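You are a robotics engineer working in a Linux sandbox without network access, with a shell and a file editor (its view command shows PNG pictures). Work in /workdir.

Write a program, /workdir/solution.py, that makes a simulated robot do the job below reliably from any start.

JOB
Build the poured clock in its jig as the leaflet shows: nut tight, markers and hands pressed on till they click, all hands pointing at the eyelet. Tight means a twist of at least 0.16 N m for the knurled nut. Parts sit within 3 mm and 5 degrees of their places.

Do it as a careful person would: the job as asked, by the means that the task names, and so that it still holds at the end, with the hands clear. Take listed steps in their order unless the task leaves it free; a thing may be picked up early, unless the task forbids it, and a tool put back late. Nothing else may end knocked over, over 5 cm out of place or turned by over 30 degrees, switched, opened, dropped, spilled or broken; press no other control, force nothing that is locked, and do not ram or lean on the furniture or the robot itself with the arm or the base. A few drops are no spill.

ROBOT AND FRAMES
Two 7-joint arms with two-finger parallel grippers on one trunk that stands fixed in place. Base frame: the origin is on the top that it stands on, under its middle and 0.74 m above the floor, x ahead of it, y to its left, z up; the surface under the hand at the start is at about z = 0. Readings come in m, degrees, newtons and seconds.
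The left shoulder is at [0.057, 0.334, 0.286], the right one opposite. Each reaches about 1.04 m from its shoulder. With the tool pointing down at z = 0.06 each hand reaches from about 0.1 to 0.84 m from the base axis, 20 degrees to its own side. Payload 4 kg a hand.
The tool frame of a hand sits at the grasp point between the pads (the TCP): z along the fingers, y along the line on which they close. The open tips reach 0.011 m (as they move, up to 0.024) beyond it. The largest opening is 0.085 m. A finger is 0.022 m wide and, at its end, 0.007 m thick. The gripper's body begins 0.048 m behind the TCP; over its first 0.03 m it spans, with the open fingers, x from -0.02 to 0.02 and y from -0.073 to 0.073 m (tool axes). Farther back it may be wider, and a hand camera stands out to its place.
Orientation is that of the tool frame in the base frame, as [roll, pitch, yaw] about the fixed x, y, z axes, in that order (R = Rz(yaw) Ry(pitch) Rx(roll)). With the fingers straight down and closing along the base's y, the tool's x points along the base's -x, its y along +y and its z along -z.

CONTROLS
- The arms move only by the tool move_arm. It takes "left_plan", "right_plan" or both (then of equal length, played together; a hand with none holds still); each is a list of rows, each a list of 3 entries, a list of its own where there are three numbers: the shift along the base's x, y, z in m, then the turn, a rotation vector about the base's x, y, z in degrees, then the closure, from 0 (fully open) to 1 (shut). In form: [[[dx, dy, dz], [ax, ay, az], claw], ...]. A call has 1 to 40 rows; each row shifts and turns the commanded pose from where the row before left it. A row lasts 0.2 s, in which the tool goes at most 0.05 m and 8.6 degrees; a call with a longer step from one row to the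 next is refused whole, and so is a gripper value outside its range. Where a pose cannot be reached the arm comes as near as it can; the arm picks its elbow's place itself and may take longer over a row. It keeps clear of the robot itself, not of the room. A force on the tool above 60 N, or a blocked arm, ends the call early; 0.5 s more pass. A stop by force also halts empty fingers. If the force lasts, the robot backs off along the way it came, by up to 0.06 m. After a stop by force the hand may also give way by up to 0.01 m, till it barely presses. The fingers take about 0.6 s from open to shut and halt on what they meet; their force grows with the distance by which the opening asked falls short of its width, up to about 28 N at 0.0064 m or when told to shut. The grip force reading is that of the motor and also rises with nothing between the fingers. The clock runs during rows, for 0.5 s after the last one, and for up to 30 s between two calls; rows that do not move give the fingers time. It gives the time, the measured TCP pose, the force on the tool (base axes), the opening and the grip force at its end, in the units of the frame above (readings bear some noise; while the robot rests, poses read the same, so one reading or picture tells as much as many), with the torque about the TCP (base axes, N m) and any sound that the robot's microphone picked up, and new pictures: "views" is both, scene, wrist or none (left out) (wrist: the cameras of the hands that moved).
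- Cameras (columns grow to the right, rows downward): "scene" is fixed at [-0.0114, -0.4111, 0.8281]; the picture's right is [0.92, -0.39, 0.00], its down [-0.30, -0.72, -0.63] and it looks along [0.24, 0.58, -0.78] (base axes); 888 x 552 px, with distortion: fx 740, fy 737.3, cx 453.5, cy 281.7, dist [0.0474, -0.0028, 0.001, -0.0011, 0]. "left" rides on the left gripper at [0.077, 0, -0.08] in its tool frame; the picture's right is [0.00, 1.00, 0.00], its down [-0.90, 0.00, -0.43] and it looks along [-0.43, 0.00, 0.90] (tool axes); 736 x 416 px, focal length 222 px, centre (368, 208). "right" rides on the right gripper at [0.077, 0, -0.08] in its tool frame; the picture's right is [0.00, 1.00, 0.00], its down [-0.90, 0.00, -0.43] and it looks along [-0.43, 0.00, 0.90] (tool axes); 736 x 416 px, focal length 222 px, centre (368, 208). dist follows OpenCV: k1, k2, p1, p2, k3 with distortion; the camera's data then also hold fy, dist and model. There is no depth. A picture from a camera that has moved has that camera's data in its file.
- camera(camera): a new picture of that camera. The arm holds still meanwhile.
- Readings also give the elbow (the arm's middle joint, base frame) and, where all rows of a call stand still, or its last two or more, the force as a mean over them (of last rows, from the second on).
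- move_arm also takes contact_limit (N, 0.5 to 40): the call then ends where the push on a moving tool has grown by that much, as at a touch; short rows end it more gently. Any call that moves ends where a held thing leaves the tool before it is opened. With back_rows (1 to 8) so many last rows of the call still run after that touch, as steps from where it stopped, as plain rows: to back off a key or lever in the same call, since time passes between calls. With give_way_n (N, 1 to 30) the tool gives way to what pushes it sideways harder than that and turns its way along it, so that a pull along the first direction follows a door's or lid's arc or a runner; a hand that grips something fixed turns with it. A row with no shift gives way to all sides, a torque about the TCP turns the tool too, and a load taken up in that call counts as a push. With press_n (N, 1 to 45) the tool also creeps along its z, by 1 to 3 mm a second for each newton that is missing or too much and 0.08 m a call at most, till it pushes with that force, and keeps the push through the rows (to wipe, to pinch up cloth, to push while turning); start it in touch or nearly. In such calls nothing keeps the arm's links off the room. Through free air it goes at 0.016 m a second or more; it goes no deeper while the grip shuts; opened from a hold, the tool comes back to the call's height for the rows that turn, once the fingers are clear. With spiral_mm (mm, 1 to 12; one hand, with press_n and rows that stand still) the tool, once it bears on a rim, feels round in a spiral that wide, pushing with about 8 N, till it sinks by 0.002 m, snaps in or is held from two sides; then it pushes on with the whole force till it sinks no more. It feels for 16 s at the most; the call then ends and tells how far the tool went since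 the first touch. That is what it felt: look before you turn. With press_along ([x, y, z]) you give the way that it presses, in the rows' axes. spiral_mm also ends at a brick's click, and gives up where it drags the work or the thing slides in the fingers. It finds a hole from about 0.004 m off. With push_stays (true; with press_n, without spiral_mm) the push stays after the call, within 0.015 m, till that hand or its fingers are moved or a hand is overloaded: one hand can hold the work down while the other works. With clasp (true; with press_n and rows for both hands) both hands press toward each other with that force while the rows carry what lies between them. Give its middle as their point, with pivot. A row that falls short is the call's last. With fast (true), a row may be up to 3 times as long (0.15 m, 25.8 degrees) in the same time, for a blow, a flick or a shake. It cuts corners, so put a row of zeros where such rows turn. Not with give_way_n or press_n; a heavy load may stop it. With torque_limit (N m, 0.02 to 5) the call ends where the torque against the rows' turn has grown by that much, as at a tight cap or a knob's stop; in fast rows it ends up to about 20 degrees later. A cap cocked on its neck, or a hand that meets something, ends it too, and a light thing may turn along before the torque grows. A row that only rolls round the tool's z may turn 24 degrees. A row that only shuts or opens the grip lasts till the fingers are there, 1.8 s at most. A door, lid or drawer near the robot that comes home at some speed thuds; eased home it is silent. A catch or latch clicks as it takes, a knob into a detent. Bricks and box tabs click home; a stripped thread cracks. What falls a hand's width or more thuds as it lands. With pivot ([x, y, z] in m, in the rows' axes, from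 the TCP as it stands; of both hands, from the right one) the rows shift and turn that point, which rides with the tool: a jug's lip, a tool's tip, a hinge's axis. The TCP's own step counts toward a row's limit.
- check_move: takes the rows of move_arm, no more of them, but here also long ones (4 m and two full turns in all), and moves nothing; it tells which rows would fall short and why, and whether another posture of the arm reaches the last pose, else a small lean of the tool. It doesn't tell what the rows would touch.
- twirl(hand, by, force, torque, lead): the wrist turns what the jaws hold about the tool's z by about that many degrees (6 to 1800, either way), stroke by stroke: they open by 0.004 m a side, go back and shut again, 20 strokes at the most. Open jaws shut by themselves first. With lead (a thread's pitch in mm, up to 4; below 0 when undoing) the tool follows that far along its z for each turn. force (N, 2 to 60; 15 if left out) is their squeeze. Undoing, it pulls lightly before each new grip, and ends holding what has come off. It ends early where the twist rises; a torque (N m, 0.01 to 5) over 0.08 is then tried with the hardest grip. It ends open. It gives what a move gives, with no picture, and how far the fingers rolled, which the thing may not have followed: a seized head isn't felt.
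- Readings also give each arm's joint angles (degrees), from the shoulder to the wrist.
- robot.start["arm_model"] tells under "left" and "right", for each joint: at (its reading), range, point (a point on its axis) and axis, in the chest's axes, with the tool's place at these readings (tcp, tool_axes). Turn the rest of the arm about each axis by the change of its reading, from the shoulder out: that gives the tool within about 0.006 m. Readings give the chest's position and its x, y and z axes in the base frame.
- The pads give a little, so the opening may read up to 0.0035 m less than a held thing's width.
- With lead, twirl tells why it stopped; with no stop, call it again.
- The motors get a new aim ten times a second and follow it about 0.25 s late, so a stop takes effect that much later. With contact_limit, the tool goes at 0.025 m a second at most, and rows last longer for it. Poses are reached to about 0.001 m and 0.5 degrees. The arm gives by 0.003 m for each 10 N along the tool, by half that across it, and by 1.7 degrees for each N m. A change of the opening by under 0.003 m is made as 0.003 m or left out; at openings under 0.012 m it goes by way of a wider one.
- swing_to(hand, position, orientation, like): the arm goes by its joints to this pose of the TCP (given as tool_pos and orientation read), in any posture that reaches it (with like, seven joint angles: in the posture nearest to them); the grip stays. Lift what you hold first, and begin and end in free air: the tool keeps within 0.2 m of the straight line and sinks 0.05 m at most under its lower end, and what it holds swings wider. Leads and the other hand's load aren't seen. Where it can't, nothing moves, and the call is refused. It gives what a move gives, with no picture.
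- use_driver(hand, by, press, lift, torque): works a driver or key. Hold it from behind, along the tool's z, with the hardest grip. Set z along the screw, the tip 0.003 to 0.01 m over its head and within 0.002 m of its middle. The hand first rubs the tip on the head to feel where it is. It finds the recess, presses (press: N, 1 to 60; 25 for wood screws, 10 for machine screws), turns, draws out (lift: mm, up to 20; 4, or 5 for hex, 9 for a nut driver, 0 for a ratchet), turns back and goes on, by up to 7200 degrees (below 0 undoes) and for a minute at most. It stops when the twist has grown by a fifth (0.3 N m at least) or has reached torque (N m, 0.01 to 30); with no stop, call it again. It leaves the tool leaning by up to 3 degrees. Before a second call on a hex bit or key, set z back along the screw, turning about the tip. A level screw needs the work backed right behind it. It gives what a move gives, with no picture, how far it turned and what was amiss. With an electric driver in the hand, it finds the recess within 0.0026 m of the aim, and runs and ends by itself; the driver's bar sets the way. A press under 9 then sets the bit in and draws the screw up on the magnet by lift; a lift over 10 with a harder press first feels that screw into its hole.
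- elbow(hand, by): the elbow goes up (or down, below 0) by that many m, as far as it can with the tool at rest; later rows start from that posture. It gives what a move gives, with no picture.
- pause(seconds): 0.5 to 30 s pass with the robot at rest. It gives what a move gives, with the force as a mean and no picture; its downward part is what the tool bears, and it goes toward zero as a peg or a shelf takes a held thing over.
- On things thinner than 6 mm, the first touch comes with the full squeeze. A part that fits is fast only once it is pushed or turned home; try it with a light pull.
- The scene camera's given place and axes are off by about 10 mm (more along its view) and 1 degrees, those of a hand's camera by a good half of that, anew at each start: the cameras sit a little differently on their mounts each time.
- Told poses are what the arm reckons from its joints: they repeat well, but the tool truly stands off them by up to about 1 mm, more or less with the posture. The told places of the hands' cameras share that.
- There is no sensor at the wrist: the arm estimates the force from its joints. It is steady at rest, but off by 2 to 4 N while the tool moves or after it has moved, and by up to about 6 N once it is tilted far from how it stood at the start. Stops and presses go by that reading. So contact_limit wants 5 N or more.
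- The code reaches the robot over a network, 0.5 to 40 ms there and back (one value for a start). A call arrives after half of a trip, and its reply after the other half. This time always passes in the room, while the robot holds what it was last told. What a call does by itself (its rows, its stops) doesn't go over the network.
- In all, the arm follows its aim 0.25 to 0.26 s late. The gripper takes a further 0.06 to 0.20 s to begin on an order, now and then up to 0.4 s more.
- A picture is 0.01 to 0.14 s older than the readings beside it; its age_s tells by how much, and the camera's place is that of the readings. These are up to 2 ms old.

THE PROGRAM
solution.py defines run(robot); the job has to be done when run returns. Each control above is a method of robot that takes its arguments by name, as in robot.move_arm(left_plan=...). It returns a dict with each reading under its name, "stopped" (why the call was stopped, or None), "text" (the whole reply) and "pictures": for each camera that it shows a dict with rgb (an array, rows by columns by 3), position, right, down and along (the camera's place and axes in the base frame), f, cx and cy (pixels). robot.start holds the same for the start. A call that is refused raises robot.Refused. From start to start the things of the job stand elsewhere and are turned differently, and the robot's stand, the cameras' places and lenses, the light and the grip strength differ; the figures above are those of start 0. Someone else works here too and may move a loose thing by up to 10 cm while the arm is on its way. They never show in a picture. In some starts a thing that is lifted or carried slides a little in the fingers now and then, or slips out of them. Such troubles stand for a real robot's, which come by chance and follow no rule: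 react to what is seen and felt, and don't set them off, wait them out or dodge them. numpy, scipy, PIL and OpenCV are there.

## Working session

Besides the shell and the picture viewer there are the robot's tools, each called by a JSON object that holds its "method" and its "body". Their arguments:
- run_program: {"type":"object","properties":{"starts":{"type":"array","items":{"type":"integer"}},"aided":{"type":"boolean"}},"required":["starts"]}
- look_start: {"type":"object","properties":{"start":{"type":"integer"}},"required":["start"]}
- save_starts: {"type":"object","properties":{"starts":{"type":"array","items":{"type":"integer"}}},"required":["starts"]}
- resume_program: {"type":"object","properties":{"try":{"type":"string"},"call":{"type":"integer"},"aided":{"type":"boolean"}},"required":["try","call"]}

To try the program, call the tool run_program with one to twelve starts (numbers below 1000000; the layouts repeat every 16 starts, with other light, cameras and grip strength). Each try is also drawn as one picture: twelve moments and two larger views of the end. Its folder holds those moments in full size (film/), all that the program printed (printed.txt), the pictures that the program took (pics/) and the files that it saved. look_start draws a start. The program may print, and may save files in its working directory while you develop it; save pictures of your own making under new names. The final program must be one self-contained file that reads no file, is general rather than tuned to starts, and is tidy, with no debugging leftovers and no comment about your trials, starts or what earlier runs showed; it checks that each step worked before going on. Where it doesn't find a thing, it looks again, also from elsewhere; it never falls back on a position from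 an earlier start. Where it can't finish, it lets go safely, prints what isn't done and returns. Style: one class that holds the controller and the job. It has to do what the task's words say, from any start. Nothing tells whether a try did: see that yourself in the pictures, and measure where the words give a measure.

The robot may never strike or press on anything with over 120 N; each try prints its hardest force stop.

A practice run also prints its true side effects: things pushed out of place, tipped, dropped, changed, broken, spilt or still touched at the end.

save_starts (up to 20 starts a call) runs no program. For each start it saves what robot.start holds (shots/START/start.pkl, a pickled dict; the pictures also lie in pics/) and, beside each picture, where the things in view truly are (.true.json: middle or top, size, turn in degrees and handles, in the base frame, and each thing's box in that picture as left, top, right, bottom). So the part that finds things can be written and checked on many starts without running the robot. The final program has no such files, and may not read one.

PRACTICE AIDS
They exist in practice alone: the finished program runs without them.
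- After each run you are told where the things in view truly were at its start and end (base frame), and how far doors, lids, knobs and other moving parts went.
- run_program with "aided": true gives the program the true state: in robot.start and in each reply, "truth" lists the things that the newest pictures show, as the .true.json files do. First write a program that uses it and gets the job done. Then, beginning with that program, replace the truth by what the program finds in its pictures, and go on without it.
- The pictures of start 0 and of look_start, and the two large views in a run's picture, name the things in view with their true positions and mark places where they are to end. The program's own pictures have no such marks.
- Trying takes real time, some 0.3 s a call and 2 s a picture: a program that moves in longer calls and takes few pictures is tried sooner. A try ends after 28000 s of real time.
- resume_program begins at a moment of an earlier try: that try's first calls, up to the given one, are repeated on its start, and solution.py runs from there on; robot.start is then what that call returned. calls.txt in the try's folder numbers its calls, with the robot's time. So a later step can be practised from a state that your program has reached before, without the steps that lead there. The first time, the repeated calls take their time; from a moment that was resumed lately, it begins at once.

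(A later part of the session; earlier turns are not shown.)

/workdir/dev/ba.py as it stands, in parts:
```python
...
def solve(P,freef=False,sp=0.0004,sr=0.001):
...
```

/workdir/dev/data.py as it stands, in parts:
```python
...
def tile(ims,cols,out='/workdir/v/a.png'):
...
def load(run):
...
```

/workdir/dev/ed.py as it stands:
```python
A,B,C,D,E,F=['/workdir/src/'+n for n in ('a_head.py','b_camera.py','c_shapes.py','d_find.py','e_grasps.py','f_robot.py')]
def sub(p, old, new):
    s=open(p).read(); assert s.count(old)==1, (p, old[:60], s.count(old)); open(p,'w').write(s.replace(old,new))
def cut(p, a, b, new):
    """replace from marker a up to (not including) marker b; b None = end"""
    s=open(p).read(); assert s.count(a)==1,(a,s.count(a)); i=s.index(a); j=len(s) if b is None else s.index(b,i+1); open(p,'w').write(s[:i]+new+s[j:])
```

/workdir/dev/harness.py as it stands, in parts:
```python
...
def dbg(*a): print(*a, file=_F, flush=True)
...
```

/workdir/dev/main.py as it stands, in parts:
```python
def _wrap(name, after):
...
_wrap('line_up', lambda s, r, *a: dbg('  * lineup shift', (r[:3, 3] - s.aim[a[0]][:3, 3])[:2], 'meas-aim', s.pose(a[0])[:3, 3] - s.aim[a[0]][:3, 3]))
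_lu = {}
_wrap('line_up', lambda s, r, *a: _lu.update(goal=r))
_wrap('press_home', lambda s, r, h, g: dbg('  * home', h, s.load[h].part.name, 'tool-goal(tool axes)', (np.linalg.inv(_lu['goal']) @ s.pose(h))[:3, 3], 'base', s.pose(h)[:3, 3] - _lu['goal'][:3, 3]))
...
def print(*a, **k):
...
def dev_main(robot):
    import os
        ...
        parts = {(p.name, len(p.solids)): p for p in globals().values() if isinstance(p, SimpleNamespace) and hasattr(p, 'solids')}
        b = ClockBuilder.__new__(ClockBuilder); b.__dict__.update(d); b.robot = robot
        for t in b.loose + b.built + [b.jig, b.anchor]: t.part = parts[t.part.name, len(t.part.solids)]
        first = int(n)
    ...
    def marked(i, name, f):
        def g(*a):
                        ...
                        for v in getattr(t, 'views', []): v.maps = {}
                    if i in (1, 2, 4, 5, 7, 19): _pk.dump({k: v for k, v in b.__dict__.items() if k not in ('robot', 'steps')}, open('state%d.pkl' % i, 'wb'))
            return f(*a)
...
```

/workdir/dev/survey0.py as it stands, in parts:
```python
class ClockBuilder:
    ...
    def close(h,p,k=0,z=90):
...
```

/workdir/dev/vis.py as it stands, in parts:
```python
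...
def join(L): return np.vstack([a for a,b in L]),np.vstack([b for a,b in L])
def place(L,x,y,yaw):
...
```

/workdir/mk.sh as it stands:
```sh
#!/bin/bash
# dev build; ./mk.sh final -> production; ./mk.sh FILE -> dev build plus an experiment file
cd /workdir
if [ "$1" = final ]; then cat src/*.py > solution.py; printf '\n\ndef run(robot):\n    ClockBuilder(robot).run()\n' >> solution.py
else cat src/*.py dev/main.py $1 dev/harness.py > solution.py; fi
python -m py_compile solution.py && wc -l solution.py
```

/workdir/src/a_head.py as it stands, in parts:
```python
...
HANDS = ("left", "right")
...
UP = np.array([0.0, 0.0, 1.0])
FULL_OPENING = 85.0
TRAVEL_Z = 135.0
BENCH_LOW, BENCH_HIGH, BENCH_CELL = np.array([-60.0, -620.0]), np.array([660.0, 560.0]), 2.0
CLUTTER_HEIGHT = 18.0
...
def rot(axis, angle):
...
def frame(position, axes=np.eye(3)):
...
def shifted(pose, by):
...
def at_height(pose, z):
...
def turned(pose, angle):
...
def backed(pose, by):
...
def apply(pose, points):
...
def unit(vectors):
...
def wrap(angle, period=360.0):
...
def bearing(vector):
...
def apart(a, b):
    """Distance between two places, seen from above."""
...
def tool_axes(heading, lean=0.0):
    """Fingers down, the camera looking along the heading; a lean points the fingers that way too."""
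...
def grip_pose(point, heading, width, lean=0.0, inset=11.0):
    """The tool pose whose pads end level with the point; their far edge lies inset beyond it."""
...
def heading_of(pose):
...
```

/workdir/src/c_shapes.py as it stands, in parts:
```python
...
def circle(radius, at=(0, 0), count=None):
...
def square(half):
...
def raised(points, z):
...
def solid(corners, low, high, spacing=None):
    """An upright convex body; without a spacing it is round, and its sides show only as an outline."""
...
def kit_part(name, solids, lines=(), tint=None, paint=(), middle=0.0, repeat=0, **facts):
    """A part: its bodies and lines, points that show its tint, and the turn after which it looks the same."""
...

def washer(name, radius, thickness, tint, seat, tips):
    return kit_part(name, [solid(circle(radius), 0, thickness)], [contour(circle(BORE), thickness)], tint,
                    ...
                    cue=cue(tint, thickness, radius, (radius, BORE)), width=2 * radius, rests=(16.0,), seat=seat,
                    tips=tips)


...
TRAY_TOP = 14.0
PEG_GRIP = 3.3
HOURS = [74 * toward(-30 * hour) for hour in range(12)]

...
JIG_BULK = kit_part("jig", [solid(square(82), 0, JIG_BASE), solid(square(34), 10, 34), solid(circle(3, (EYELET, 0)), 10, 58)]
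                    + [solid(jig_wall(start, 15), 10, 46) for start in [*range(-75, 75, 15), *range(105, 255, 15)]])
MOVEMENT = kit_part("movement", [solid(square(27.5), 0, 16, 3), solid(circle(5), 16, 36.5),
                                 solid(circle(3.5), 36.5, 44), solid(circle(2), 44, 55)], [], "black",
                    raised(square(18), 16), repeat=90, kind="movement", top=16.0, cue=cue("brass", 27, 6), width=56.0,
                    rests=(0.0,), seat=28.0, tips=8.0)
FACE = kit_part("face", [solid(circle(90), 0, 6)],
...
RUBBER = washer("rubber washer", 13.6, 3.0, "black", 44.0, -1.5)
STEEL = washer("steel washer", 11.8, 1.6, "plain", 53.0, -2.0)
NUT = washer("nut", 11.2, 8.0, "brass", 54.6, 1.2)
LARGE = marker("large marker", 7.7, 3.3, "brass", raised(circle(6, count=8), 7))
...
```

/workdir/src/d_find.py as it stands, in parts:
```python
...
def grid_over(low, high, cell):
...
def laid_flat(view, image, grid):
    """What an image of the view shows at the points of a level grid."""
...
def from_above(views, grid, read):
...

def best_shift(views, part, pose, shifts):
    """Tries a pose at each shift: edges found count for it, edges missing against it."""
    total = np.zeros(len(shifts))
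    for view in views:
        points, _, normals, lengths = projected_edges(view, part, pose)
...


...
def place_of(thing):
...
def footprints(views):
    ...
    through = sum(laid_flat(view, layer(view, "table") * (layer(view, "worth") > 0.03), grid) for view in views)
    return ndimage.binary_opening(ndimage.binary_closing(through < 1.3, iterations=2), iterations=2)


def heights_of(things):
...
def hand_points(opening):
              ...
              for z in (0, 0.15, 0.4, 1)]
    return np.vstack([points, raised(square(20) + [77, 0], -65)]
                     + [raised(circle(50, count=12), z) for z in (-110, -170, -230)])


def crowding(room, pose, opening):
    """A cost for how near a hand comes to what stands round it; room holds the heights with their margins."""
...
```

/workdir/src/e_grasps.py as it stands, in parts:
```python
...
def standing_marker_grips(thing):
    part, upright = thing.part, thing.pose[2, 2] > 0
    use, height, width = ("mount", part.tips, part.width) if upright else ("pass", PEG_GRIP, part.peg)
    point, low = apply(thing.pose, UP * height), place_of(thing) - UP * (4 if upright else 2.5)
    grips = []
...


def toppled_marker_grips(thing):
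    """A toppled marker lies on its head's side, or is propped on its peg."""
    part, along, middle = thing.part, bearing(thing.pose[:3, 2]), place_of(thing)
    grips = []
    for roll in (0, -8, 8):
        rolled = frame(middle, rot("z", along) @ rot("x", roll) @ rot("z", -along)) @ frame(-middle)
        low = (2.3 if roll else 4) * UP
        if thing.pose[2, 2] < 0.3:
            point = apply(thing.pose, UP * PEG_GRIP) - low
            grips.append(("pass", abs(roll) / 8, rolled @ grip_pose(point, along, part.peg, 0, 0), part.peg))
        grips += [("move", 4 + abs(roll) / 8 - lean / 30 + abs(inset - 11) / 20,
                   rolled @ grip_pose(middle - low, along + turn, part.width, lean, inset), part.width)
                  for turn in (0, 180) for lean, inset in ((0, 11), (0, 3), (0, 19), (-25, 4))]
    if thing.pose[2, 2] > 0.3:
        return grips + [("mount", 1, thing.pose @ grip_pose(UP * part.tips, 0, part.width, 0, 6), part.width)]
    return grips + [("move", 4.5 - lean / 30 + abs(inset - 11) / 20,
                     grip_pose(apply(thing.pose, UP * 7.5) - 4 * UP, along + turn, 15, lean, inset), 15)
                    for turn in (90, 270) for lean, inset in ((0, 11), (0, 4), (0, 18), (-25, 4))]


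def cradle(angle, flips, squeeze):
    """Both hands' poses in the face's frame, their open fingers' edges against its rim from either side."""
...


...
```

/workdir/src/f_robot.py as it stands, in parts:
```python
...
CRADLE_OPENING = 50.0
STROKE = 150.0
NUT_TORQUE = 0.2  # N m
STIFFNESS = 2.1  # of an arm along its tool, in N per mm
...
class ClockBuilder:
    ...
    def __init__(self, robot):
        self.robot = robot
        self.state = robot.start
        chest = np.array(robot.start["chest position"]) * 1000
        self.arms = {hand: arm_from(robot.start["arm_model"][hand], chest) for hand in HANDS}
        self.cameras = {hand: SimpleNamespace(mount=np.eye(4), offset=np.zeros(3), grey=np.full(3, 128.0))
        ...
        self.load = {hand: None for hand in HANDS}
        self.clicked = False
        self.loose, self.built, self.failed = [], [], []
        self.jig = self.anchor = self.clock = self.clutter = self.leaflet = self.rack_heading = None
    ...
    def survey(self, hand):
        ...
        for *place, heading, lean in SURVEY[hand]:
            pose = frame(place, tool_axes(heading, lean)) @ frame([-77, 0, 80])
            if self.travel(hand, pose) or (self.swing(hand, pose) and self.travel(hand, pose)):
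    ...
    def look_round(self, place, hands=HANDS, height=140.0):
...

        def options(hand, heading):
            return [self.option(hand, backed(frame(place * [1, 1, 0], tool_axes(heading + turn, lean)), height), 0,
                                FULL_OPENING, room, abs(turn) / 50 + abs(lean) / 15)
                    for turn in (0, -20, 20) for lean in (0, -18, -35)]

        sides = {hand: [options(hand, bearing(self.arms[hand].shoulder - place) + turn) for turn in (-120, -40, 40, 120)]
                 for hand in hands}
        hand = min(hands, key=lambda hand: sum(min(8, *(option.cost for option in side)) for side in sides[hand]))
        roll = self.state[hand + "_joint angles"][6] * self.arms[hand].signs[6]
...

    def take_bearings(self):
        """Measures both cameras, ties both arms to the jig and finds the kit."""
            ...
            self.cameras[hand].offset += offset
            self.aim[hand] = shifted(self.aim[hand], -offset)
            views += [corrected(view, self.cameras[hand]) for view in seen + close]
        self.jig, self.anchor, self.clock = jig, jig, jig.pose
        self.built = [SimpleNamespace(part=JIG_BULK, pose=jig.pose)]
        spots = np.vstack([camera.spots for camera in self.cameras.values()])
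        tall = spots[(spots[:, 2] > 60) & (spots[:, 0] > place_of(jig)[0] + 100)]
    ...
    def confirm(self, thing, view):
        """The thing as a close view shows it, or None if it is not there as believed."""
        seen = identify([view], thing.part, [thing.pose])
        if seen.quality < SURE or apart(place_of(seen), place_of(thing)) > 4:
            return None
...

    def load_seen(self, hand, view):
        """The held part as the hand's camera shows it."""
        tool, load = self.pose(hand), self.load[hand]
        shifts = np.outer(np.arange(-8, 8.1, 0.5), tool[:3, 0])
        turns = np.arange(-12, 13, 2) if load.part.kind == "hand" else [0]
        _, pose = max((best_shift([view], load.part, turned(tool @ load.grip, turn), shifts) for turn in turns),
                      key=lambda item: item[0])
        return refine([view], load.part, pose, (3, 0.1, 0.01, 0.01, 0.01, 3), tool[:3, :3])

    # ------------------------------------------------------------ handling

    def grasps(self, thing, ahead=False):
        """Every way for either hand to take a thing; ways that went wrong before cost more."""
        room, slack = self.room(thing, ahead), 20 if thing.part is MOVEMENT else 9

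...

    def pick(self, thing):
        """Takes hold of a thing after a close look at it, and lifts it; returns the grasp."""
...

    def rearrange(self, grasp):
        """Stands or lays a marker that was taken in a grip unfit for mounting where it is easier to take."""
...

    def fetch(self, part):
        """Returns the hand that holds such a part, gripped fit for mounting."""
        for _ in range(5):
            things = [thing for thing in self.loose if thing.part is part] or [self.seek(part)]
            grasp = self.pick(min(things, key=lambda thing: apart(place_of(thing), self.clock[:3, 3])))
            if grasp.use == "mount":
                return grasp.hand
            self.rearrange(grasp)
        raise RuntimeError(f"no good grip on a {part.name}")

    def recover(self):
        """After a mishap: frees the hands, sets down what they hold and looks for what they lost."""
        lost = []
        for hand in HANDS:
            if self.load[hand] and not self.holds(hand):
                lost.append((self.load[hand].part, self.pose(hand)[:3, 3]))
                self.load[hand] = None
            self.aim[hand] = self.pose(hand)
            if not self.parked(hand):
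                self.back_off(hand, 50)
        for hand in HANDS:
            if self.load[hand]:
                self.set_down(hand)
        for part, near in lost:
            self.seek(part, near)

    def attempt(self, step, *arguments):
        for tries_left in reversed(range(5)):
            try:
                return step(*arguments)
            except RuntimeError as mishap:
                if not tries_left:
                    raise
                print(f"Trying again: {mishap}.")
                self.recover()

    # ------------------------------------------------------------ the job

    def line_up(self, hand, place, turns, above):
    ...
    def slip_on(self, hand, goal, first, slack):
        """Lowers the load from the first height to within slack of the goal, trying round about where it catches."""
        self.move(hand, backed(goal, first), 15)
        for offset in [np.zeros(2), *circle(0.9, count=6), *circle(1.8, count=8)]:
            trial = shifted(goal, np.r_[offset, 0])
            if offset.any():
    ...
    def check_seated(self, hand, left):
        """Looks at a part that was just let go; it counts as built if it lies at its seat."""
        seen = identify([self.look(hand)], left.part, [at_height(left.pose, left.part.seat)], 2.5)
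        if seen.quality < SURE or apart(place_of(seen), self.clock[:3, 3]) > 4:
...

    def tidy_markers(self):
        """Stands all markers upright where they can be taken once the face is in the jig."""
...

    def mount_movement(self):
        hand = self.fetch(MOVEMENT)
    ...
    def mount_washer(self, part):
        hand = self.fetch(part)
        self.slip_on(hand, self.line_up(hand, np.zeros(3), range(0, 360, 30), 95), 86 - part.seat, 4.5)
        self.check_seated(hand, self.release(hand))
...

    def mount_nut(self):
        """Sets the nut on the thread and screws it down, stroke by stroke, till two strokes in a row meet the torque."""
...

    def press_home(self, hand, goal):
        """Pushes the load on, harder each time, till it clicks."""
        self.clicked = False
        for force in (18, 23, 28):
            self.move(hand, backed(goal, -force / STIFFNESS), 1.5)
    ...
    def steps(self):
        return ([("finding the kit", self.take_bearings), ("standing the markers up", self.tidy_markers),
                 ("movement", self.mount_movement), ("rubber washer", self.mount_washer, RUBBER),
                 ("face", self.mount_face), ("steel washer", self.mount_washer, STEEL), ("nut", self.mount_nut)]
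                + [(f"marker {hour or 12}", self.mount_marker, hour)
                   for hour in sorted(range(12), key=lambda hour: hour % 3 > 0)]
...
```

View /workdir/v/a.png

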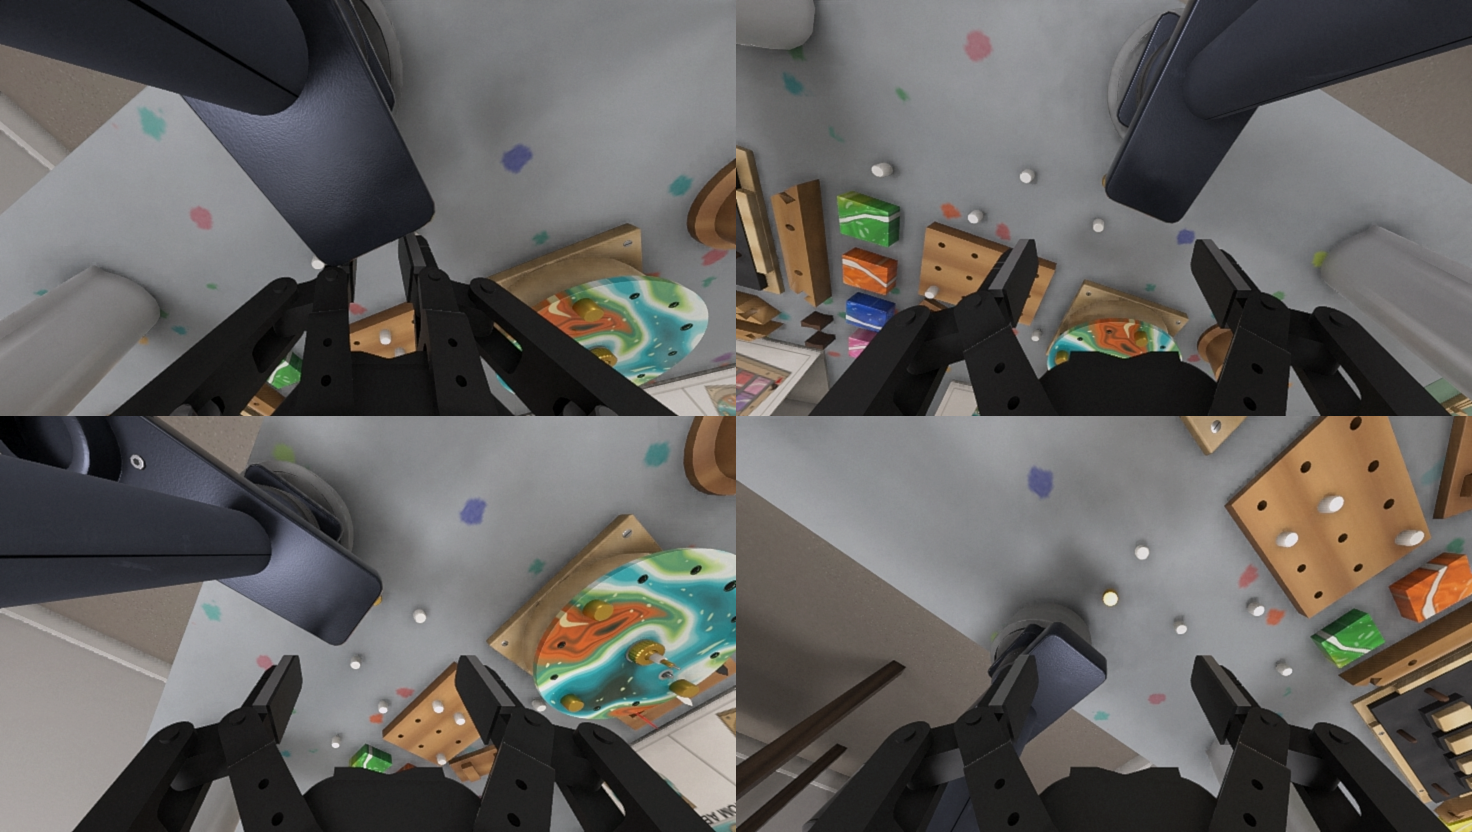

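```bash
cd /workdir && cat > dev/t.py <<'EOF'
exec(open('/workdir/dev/data.py').read())
D=load('/workdir/runs/025_start0')
V={v.n:v for v in D.all}
def tri(obs):
    A=0;b=0
    for n,u in obs:
        v=V[n]; d=unit(v.pose[:3,:3]@np.r_[(np.array(u)-v.centre)/v.f,1]); M=np.eye(3)-np.outer(d,d); A=A+M; b=b+M@v.pose[:3,3]
    p=np.linalg.solve(A,b); print(p,[project(V[n],p)-u for n,u in obs])
tri([(324,(370,194)),(327,(385,172)),(321,(438,218))])
tri([(324,(444,226)),(327,(342,234)),(321,(322,272))])
ims=[]
for v in D.survey:
    if abs(project(v,[0,0,100])-v.centre).max()<200 or abs(project(v,[57,-334,100])-v.centre).max()<200:
        im=np.clip(v.rgb,0,255).astype(np.uint8).copy()
        for c in ([57,334],[57,-334],[0,0]):
            for z in (0,100,200):
                for u in project(v,raised(circle(50,c),z)):
                    if abs(u).max()<2000: cv2.circle(im,tuple(u.astype(int)),1,(255,0,255),-1)
        ims.append(im)
tile(ims[:6],2)
EOF
python dev/t.py
```

```text
[94.45  8.94 48.9 ] [array([21.61, 12.73]), array([5.52, 9.03]), array([-34.69,  -3.59])]
[ 55.63  -0.04 146.63] [array([-6.27, -4.01]), array([-16.68, -11.1 ]), array([30.67, 31.52])]
```

View /workdir/v/a.png

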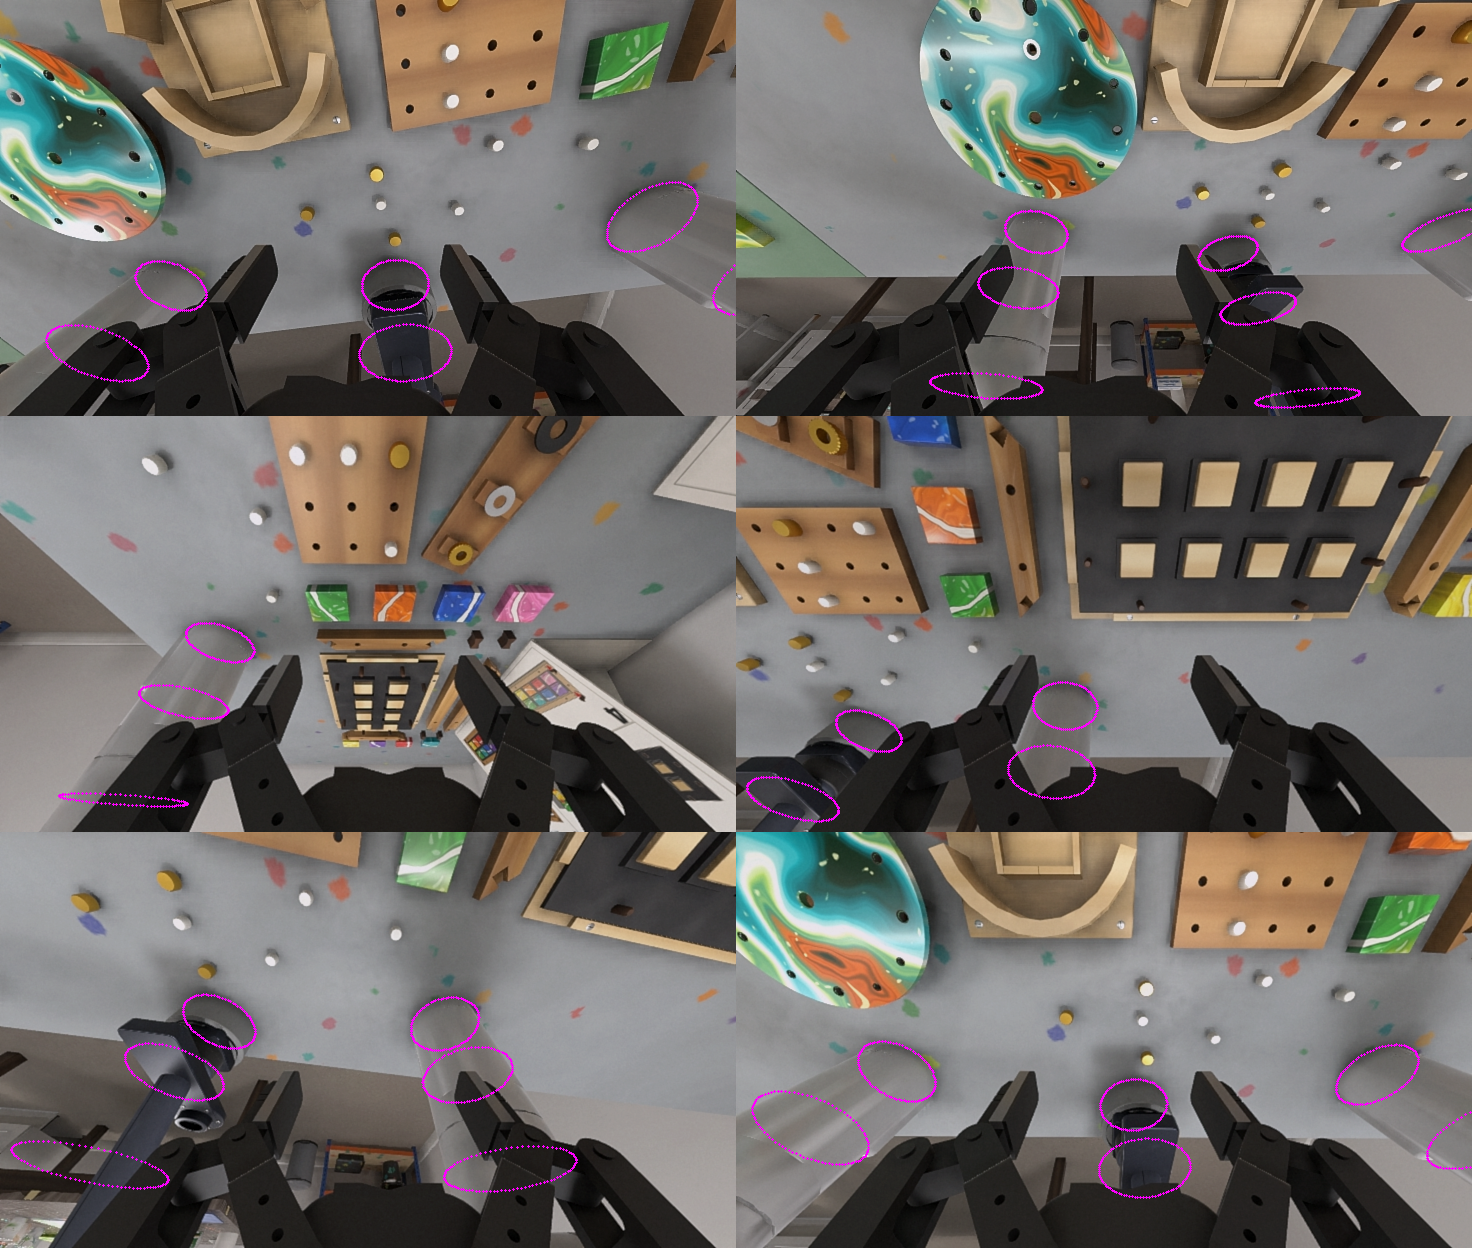

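```bash
cd /workdir && cat > dev/t.py <<'EOF'
exec(open('/workdir/dev/data.py').read())
import itertools
D=load('/workdir/runs/025_start0')
V={v.n:v for v in D.all}
def tri(obs):
    A=0;b=0
    for n,u in obs:
        v=V[n]; d=unit(v.pose[:3,:3]@np.r_[(np.array(u)-v.centre)/v.f,1]); M=np.eye(3)-np.outer(d,d); A=A+M; b=b+M@v.pose[:3,3]
    p=np.linalg.solve(A,b); return max(np.linalg.norm(project(V[n],p)-u) for n,u in obs),p
C={324:[(368,196),(444,228)],327:[(388,170),(342,236)],330:[(372,254),(326,202)],321:[(442,218),(320,274)]}
R=[tri([(n,C[n][k]) for n,k in zip((324,327,321),ks)])+(ks,) for ks in itertools.product((0,1),repeat=3)]
for r in sorted(R,key=lambda r:r[0])[:3]: print(r)
print(tri([(324,(452,92)),(327,(270,140)),(321,(305,88))]))
EOF
python dev/t.py
```

```text
(np.float64(2.3000404993293295), array([ 71.69,  26.83, 108.53]), (1, 0, 0))
(np.float64(6.212536222603352), array([ 71.99, -25.97, 108.52]), (0, 1, 1))
(np.float64(35.88720182384957), array([96.44, 10.33, 47.88]), (0, 0, 0))
(np.float64(14.415513959339712), array([ 4.33, -1.63, 82.06]))
```

```bash
cd /workdir
./lg.py 025_4 86 110 | grep -v stock | cut -c1-170
```

```text
#87 t134 l [284. -49.1 96.1] [180 0 -90] w14.1 F[ 0.4 0.1 -0.2] 
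 * over left pass [283.1 -48.7 35.9] h90 lean0 cost1.5
#88 cam l
 * confirm small marker [283.1 -42.7 5. ] ax[-0. -0. -1.] yaw179.9 q0.50 -> (array([-0.4, 0.1, 0. ]), (0.67)) TRUE [283. -42. 8.] tilt180 yaw-109.0
#89 t136 l [284.1 -49. 57.9] [180 0 -90] w14.1 F[-0.1 0.3 0.5] 
#90 t137 l [284.3 -48.5 35.3] [180 0 -90] w14.1 F[ 1.4 -0.2 -0.1] {cl: 6} 
#91 t138 l [283.7 -48.9 36.5] [180 0 -90] w4.8 F[0.3 0.3 2.2] 
#92 t140 l [284.8 -48.6 96.4] [180 0 -90] w4.8 F[ 1.3 -0.9 -0.2] 
#94 t143 l [400.9 217.3 205.8] [-137 -90 -133] w4.8 F[ 1.8 2.7 -0.6] 
 * over left [400. 217.1 206.2] h90 lean90 cost0.6
#96 t151 r [400.3 113.8 200.1] [ 82 -90 -172] w34.5 F[-0.5 2.7 0.1] 
 * over right [400. 165. 200.] h-90 lean90 cost1.7
#97 t152 r [400.1 149.6 199.9] [107 -90 163] w34.5 F[-1.3 2.4 -1.2] 
#98 t154 r [399.7 165. 199.7] [109 -90 162] w34.5 F[-0.6 3.4 0.4] {cl: 6} 
#99 t154 r [401.6 164.5 199.8] [110 -90 160] w13.2 F[1.6 3. 0.3] 
#100 t155 l [401.3 217.3 205.9] [ 64 -90 26] w14.1 F[ 0.6 2.7 -1.9] 
#101 t157 l [401.5 277.6 205.3] [ 67 -90 23] w14.1 F[ 1.9 2.4 -0.6] 
#103 t160 l [331.4 480.1 259.9] [180 0 -90] w84.9 F[ 0.8 -1.8 -0.4] 
 * over left [330. 480. 260.] h90 lean0 cost0.1
#105 t164 r [179.5 160.1 71.4] [180 0 90] w12.9 F[0.1 0.1 0.7] 
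 * over right [180. 160. 31.8] h-90 lean0 cost-3.2
#106 t165 r [179.7 159.3 40.3] [-180 0 90] w12.9 F[ 0.2 0.4 -0.3] 
#107 t167 r [180.5 159.9 31.3] [-180 0 90] w12.9 F[0.1 0. 0.8] {cl: 5} ['STOP6r F was asked; the commanded pose now l']
#108 t168 r [180.5 159.9 31.2] [-180 0 90] w21.9 F[ 0.2 -0.1 0.3] 
#109 t169 r [179.8 160.1 91.3] [-180 0 90] w21.9 F[ 0.2 0. -1.7] 
==== step 2 movement after call 109 t=169
```

```bash
cd /workdir && rm -rf src_v2 && cp -r src src_v2 && cat > dev/e.py <<'EOF'
exec(open('/workdir/dev/ed.py').read())
# shapes
sub(C,'"plain", 53.0, -2.0)','"plain", 53.0, -3.0)')
sub(C,'PEG_GRIP = 3.3\n','POCKET_FLOOR = 28.0\n')
sub(C,'rests=(0.0,), seat=28.0, tips=8.0)','rests=(0.0,), seat=POCKET_FLOOR, tips=8.0)')
sub(C,'MOVEMENT = kit_part(','''ROBOT_BULK = kit_part("robot", [solid(circle(50, (57, 334 * side)), 0, 300) for side in (-1, 1)]
                      + [solid(circle(50), 0, 100), solid(circle(25), 0, 400), solid(square(1) * (72, 27), 0, 110)])
MOVEMENT = kit_part(''')
# free room
sub(D,'''    return ndimage.binary_opening(ndimage.binary_closing(through < 1.3, iterations=2), iterations=2)
''','''    gaps, _ = ndimage.label(~ndimage.binary_closing(through < 1.3, iterations=2))
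    return ndimage.binary_opening((gaps == 0) | (np.bincount(gaps.ravel())[gaps] < 300), iterations=2)
''')
sub(D,'''    return np.vstack([points, raised(square(20) + [77, 0], -65)]
''','''    return np.vstack([points, raised(square(20) + CAMERA[:2], CAMERA[2] + 15)]
''')
sub(D,'''def crowding(room, pose, opening):''','''def blocks_sight(room, pose, place):
    """Whether something tall stands between a hand's camera and a place."""
    line = place + np.outer(np.linspace(0.3, 1, 20), apply(pose, CAMERA) - place)
    return bool((look_up(room, line)[:, 3] > np.maximum(line[:, 2], 60)).any())


def crowding(room, pose, opening):''')
sub(A,'FULL_OPENING = 85.0\n','FULL_OPENING = 85.0\nCAMERA = np.array([77.0, 0.0, -80.0])\n')
sub(F,'frame([-77, 0, 80])','frame(-CAMERA)')
# grasps
sub(E,'("pass", PEG_GRIP, part.peg)\n    point','("pass", 5.2, part.peg)\n    point')
cut(E,'def toppled_marker_grips','def cradle','''def toppled_marker_grips(thing):
    """A toppled marker lies on its head's side, or is propped on its peg. It is taken by peg, sides or ends."""
    part, along, middle = thing.part, bearing(thing.pose[:3, 2]), place_of(thing)
    propped, stances = thing.pose[2, 2] > 0.3, ((0, 11), (0, 4), (0, 18), (-25, 4))
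    grips = [("mount", 1, thing.pose @ grip_pose(UP * part.tips, 0, part.width, 0, 6), part.width)] if propped else []
    for roll in (0, -8, 8):
        rolled = frame(middle, rot("z", along) @ rot("x", roll) @ rot("z", -along)) @ frame(-middle)
        low, cost = (2.3 if roll else 4) * UP, abs(roll) / 8
        ways = [(middle, along + turn, part.width) for turn in (0, 180)]
        if not propped:
            grips.append(("pass", cost, rolled @ grip_pose(apply(thing.pose, UP * 4.2) - low, along, part.peg, 0, 0), part.peg))
            ways += [(apply(thing.pose, UP * part.top / 2), along + turn, part.top) for turn in (90, 270)]
        grips += [("move", 4 + cost - lean / 30 + abs(inset - 11) / 20,
                   rolled @ grip_pose(point - low, heading, width, lean, inset), width)
                  for point, heading, width in ways for lean, inset in stances]
    return grips


''')
# robot
sub(F,'''        def options(hand, heading):
            return [self.option(hand, backed(frame(place * [1, 1, 0], tool_axes(heading + turn, lean)), height), 0,
                                FULL_OPENING, room, abs(turn) / 50 + abs(lean) / 15)
                    for turn in (0, -20, 20) for lean in (0, -18, -35)]
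''','''        def options(hand, heading):
            poses = [(backed(frame(place * [1, 1, 0], tool_axes(heading + turn, lean)), height), abs(turn) / 50 - lean / 15)
                     for turn in (0, -20, 20) for lean in (0, -18, -35)]
            return [self.option(hand, pose, 0, FULL_OPENING, room, cost) for pose, cost in poses
                    if room is None or not blocks_sight(room, pose, place)]
''')
sub(F,'sum(min(8, *(option.cost for option in side)) for side in sides[hand])','sum(min([8] + [option.cost for option in side]) for side in sides[hand])')
sub(F,'''        self.built = [SimpleNamespace(part=JIG_BULK, pose=jig.pose)]
''','''        self.built = [SimpleNamespace(part=JIG_BULK, pose=jig.pose), SimpleNamespace(part=ROBOT_BULK, pose=np.eye(4))]
''')
sub(F,'''            self.aim[hand] = shifted(self.aim[hand], -offset)
            views +=''','''            self.aim[hand] = shifted(self.aim[hand], -offset)
            self.gauge_height(hand, jig.pose, close[0])
            views +=''')
sub(F,'''    def take_bearings(self):''','''    def gauge_height(self, hand, jig, view):
        """Feels for the floor of the jig's pocket, which tells the fingers' height better than pictures do."""
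        floor = apply(jig, UP * POCKET_FLOOR)
        goal = self.go_over_best([self.option(hand, grip_pose(floor, heading, 0), 60, 0)
                                  for heading in bearing(jig[:3, 0]) + np.arange(0, 360, 90)]).pose
        self.move(hand, backed(goal, 8))
        if not self.move(hand, backed(goal, -7), 1.5, contact_limit=6):
            error, camera = UP * (self.pose(hand)[2, 3] - goal[2, 3]), self.cameras[hand]
            camera.offset += error
            camera.mount = np.linalg.inv(view.told) @ shifted(view.told @ camera.mount, error)
            self.aim[hand] = self.pose(hand)
        self.back_off(hand)

    def take_bearings(self):''')
sub(F,'seen = identify([view], thing.part, [thing.pose])\n','seen = identify([view], thing.part, [thing.pose], 7.5)\n')
cut(F,'    def load_seen','    # ------------------------------------------------------------ handling','''    def load_seen(self, hand, view):
        """The held part as the hand's camera shows it; it takes clear edges to believe that it slid far."""
        tool, load = self.pose(hand), self.load[hand]
        slides = np.arange(-8, 8.1, 0.5)
        turns = np.arange(-12, 13, 2) if load.part.kind == "hand" else [0]
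        _, pose = max((best_shift([view], load.part, turned(tool @ load.grip, turn), np.outer(slides, tool[:3, 0]),
                                  1.2 * np.minimum(slides ** 2, 9)) for turn in turns), key=lambda item: item[0])
        return refine([view], load.part, pose, (0.7, 0.1, 0.01, 0.01, 0.01, 3), tool[:3, :3])

''')
sub(D,'def best_shift(views, part, pose, shifts):','def best_shift(views, part, pose, shifts, doubts=0.0):')
sub(D,'total = np.zeros(len(shifts))\n','total = np.zeros(len(shifts)) - doubts\n')
cut(F,'        room, slack = self.room(thing, ahead)','    def pick','''        room, slack = self.room(thing, ahead), 20 if thing.part is MOVEMENT else 8

        def bad_luck(pose):
            return sum(4 * np.exp(-apart(backed(failed, -24)[:3, 3], backed(pose, -24)[:3, 3]) / 10)
                       * (failed[:3, 1] @ pose[:3, 1]) ** 8 for failed in self.failed)

        return [self.option(hand, pose, 60, max(width, thing.part.width) + slack, room, cost + bad_luck(pose), use=use,
                            width=width) for use, cost, pose, width in grips_for(thing, self.rack_heading) for hand in HANDS]

''')
cut(F,'    def rearrange','    # ------------------------------------------------------------ the job','''    def fetch(self, part):
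        """Returns the hand that holds such a part, gripped fit for mounting."""
        for _ in range(5):
            things = [thing for thing in self.loose if thing.part is part] or [self.seek(part)]
            grasp = self.pick(min(things, key=lambda thing: apart(place_of(thing), self.clock[:3, 3])))
            if grasp.use != "move":
                return self.hand_over(grasp.hand) if grasp.use == "pass" else grasp.hand
            self.set_down(grasp.hand)
        raise RuntimeError(f"no good grip on a {part.name}")

    def recover(self):
        """After a mishap: frees the hands, sets down what they hold and looks for what they lost."""
        for hand in HANDS:
            if self.load[hand] and not self.holds(hand):
                self.lost.append((self.load[hand].part, self.pose(hand)[:3, 3]))
                self.load[hand] = None
            self.aim[hand] = self.pose(hand)
            if not self.parked(hand):
                self.back_off(hand, 50)
        for hand in HANDS:
            if self.load[hand]:
                self.set_down(hand)
        while self.lost:
            self.seek(*self.lost[0])
            self.lost.pop(0)

    def attempt(self, step, *arguments):
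        for tries in range(TRIES):
            try:
                if tries:
                    self.recover()
                return step(*arguments)
            except RuntimeError as mishap:
                if tries == TRIES - 1:
                    raise
                print(f"Trying again: {mishap}.")

''')
sub(F,'self.loose, self.built, self.failed = [], [], []','self.loose, self.built, self.lost, self.failed = [], [], [], []')
sub(F,'STROKE = 150.0\n','TRIES = 8\nSTROKE = 150.0\n')
cut(F,'    def tidy_markers','    def mount_movement','''    def clear_round_jig(self):
        """Moves away the markers that would be hard to take once the face is in the jig."""
        def hindered(thing):
            now, then = (min(grasp.cost for grasp in self.grasps(thing, ahead)) for ahead in (False, True))
            return then > max(4, now + 1)

        for marker in [thing for thing in self.loose if thing.part.kind == "marker" and hindered(thing)]:
            self.set_down(self.pick(marker).hand)

''')
sub(F,'("standing the markers up", self.tidy_markers)','("clearing round the jig", self.clear_round_jig)')
sub(F,'86 - part.seat, 4.5)','86 - part.seat, 3 - part.tips)')
EOF
python dev/e.py && cat > dev/t.py <<'EOF'
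exec(open('/workdir/dev/data.py').read())
import pickle
d=pickle.load(open('/workdir/runs/025_start3/state1.pkl','rb'))
parts = {(p.name, len(p.solids)): p for p in list(globals().values()) if isinstance(p, SimpleNamespace) and hasattr(p, 'solids')}
b=ClockBuilder.__new__(ClockBuilder); b.__dict__.update(d)
for t in b.loose+b.built: t.part=parts[t.part.name,len(t.part.solids)]
b.built.append(SimpleNamespace(part=ROBOT_BULK, pose=np.eye(4)))
D=load('/workdir/runs/025_start3')
V=[v for v in D.all if v.n<=85]
b.clutter = footprints(V) & (ndimage.maximum_filter(heights_of([thing for thing in b.loose if thing.part.kind in ("marker", "movement")]), 3) == 0)
t=[t for t in b.loose if abs(t.pose[2,2])<0.3][0]
G=sorted(b.grasps(t),key=lambda g:g.cost); room=b.room(t)
for g in G[:8]: print(g.hand,g.use,g.width,backed(g.pose,-24)[:3,3],'h%.0f'%heading_of(g.pose),g.pose[:3,2],'%.1f crowd %.1f'%(g.cost,crowding(room,g.pose,g.opening)))
c=place_of(t); grid=grid_over(c[:2]-70,c[:2]+70,0.25)
im=from_above(V,grid+12*UP,lambda v:laid_flat(v,v.rgb,grid+12*UP)); im=np.clip(im,0,255).astype(np.uint8)
m=(look_up(room,grid)[...,0]>5).astype(np.uint8); im[(m-cv2.erode(m,np.ones((3,3))))>0]=(255,0,255)
g=G[0]
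for p in apply(g.pose,hand_points(round(g.opening))):
    if p[2]<16: cv2.circle(im,tuple(((p[:2]-c[:2]+70)*4).astype(int)[::-1]),2,(0,0,255),-1)
tile([im],1)
EOF
python dev/t.py
```

```text
right move 15.0 [ 284.01 -364.27    2.97] h4 [-0.14 -0.01 -0.99] 8.0 crowd 1.0
right move 15.0 [ 284.01 -364.27    2.97] h-176 [-0.14 -0.01 -0.99] 8.2 crowd 1.0
left move 15.0 [ 283.54 -364.3     7.71] h-176 [ 0.29  0.02 -0.96] 11.2 crowd 2.3
left move 15.0 [ 283.24 -364.32    6.86] h-176 [ 0.42  0.03 -0.91] 15.8 crowd 8.2
left move 15.0 [ 282.83 -364.35    9.35] h-176 [ 0.54  0.04 -0.84] 17.0 crowd 8.4
right move 15.0 [ 277.1  -364.76    3.95] h4 [-0.14 -0.01 -0.99] 17.9 crowd 11.0
right move 15.0 [ 277.1  -364.76    3.95] h-176 [-0.14 -0.01 -0.99] 18.0 crowd 11.0
right move 15.0 [ 271.94 -365.13    9.35] h4 [-0.54 -0.04 -0.84] 19.4 crowd 11.1
```

View /workdir/v/a.png

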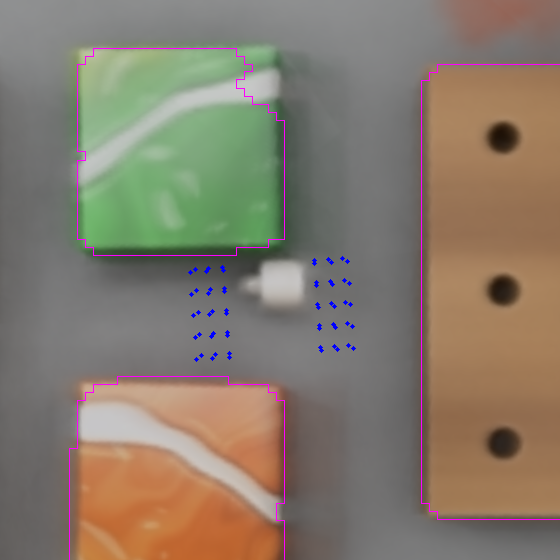

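```bash
cd /workdir && cat > dev/e.py <<'EOF'
exec(open('/workdir/dev/ed.py').read())
cut(F,'        self.move(hand, backed(goal, 8))\n        if not','    def take_bearings','''        self.move(hand, backed(goal, 8))
        error, camera = self.feel_down(hand, backed(goal, -4)) - 4, self.cameras[hand]
        if abs(error) < 5:
            camera.offset += error * UP
            camera.mount = shifted(camera.mount, -error * view.tool[:3, 2] @ view.told[:3, :3])
            self.aim[hand] = self.pose(hand)
        self.back_off(hand)

''')
cut(F,'    def recover','    # ------------------------------------------------------------ the job','''    def free_hands(self):
        """Backs both hands off, sets down what they hold and notes what they lost."""
        for hand in HANDS:
            if self.load[hand] and not self.holds(hand):
                self.lost.append((self.load[hand].part, self.pose(hand)[:3, 3]))
                self.load[hand] = None
            if not self.load[hand] and self.opening[hand] < self.width(hand) - 1:
                self.set_grip(hand, self.width(hand) + 8)
            self.aim[hand] = self.pose(hand)
            if not self.parked(hand):
                self.back_off(hand, 50)
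        for hand in HANDS:
            if self.load[hand]:
                self.set_down(hand)

    def attempt(self, step, *arguments):
        """Does a step; after a mishap it frees the hands, finds what was lost and begins the step again."""
        for tries in range(TRIES):
            try:
                if tries:
                    self.free_hands()
                while self.lost:
                    self.seek(*self.lost[0])
                    self.lost.pop(0)
                return step(*arguments)
            except self.mishaps as mishap:
                if tries == TRIES - 1:
                    raise
                print(f"Trying again: {mishap}.")

''')
sub(F,'        self.state = robot.start\n','        self.state = robot.start\n        self.mishaps = (RuntimeError, ValueError, robot.Refused)\n')
sub(F,'''        self.move(hand, backed(goal, first), 15)
''','''        self.move(hand, backed(goal, first), 15)
        self.clicked = False
''')
sub(F,'''        self.clicked = False
        for force in (18, 23, 28):''','''        for force in (18, 23, 28):''')
sub(F,'at_height(left.pose, left.part.seat)], 2.5)','at_height(left.pose, left.part.landing)], 2.5)')
sub(F,'86 - part.seat, 3 - part.tips)','86 - part.seat, part.landing - part.seat + 3 - min(0, part.tips))')
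sub(C,'def washer(name, radius, thickness, tint, seat, tips):','def washer(name, radius, thickness, tint, seat, tips, thread=0.0):')
sub(C,'''                    tips=tips)''','''                    landing=seat + thread, tips=tips)''')
sub(C,'"brass", 54.6, 1.2)','"brass", 54.6, 1.2, 5.4)')
sub(C,'seat=POCKET_FLOOR, tips=8.0)','seat=POCKET_FLOOR, landing=POCKET_FLOOR, tips=8.0)')
cut(F,'    def mount_nut','    def press_home','''    def tighten_nut(self):
        """Screws the nut down, stroke by stroke, till two strokes in a row meet the torque; then feels its height."""
        seat = self.clock[:3, 3] + NUT.seat * UP
        easiest = {hand: bearing(self.arms[hand].shoulder - seat) for hand in HANDS}
        choice = self.go_over_best([self.option(hand, grip_pose(seat + 2 * UP, easiest[hand] + STROKE / 2, NUT.width), 45,
                                                NUT.width + 9) for hand in HANDS])
        hand, grip = choice.hand, choice.pose
        self.move(hand, grip, 6, contact_limit=8)
        total, stops = 0.0, 0
        while stops < 2:
            self.set_grip(hand, 0)
            if abs(self.width(hand) - NUT.width) > 2.5 or total > 11 * 360:
                raise RuntimeError("the nut does not get tight")
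            if total < 360:
                self.move(hand, backed(self.aim[hand], -1))
            went, free = self.roll(hand, STROKE, 12 if total < 7 * 360 else 24, torque_limit=NUT_TORQUE)
            total, stops = total + max(went, 20), 0 if free else stops + 1
            self.set_grip(hand, NUT.width + 9)
            self.move(hand, frame(grip[:3, 3], self.aim[hand][:3, :3]))
            self.roll(hand, 30 * round(wrap(heading_of(self.aim[hand]) - heading_of(grip)) / 30), 24)
        top = grip_pose(seat + NUT.top * UP, heading_of(self.aim[hand]), 15)
        self.move(hand, backed(top, 9))
        self.set_grip(hand, 15)
        high = self.feel_down(hand, top)
        self.back_off(hand)
        if high > 2.5:
            raise RuntimeError("the nut binds before it is down")
        self.built[-1].pose = frame(seat)

''')
sub(F,'("steel washer", self.mount_washer, STEEL), ("nut", self.mount_nut)]','("steel washer", self.mount_washer, STEEL),\n                 ("nut", self.mount_washer, NUT), ("tightening the nut", self.tighten_nut)]')
cut(F,'        except RuntimeError as mishap:\n            print(f"Gave',None,'''        except self.mishaps as mishap:
            print(f"Gave up: {mishap}. Not done: {', '.join(step[0] for step in steps)}.")
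            with suppress(*self.mishaps):
                self.free_hands()
        for hand in HANDS:
            with suppress(*self.mishaps):
                self.park(hand)
''')
M='/workdir/dev/main.py'
sub(M,"(1, 2, 4, 5, 7, 19)","(1, 2, 3, 4, 5, 6, 7, 8, 12, 20)")
sub(M,"if k not in ('robot', 'steps')","if k not in ('robot', 'steps', 'mishaps')")
sub(M,"b.robot = robot\n","b.robot = robot; b.mishaps = (RuntimeError, ValueError, robot.Refused)\n")
sub(M,"_lu = {}\n","_wrap('gauge_height', lambda s, r, h, *a: dbg('  * gauge', h, s.cameras[h].offset, s.cameras[h].mount[:3, 3]))\n_wrap('pick', lambda s, r, t: dbg('  * picked', t.part.name, r.use, 'w%.1f force %.1f' % (s.width(r.hand), s.state[r.hand + '_gripper_force'])))\n_lu = {}\n")
EOF
python dev/e.py && ./mk.sh && du -sh runs runs/025_start0 runs/025_start0/state*.pkl; df -h /workdir | tail -1
```

```text
1532 solution.py
6.4G	runs
/dev/vda        252G  7.9G   74G  10% /
```

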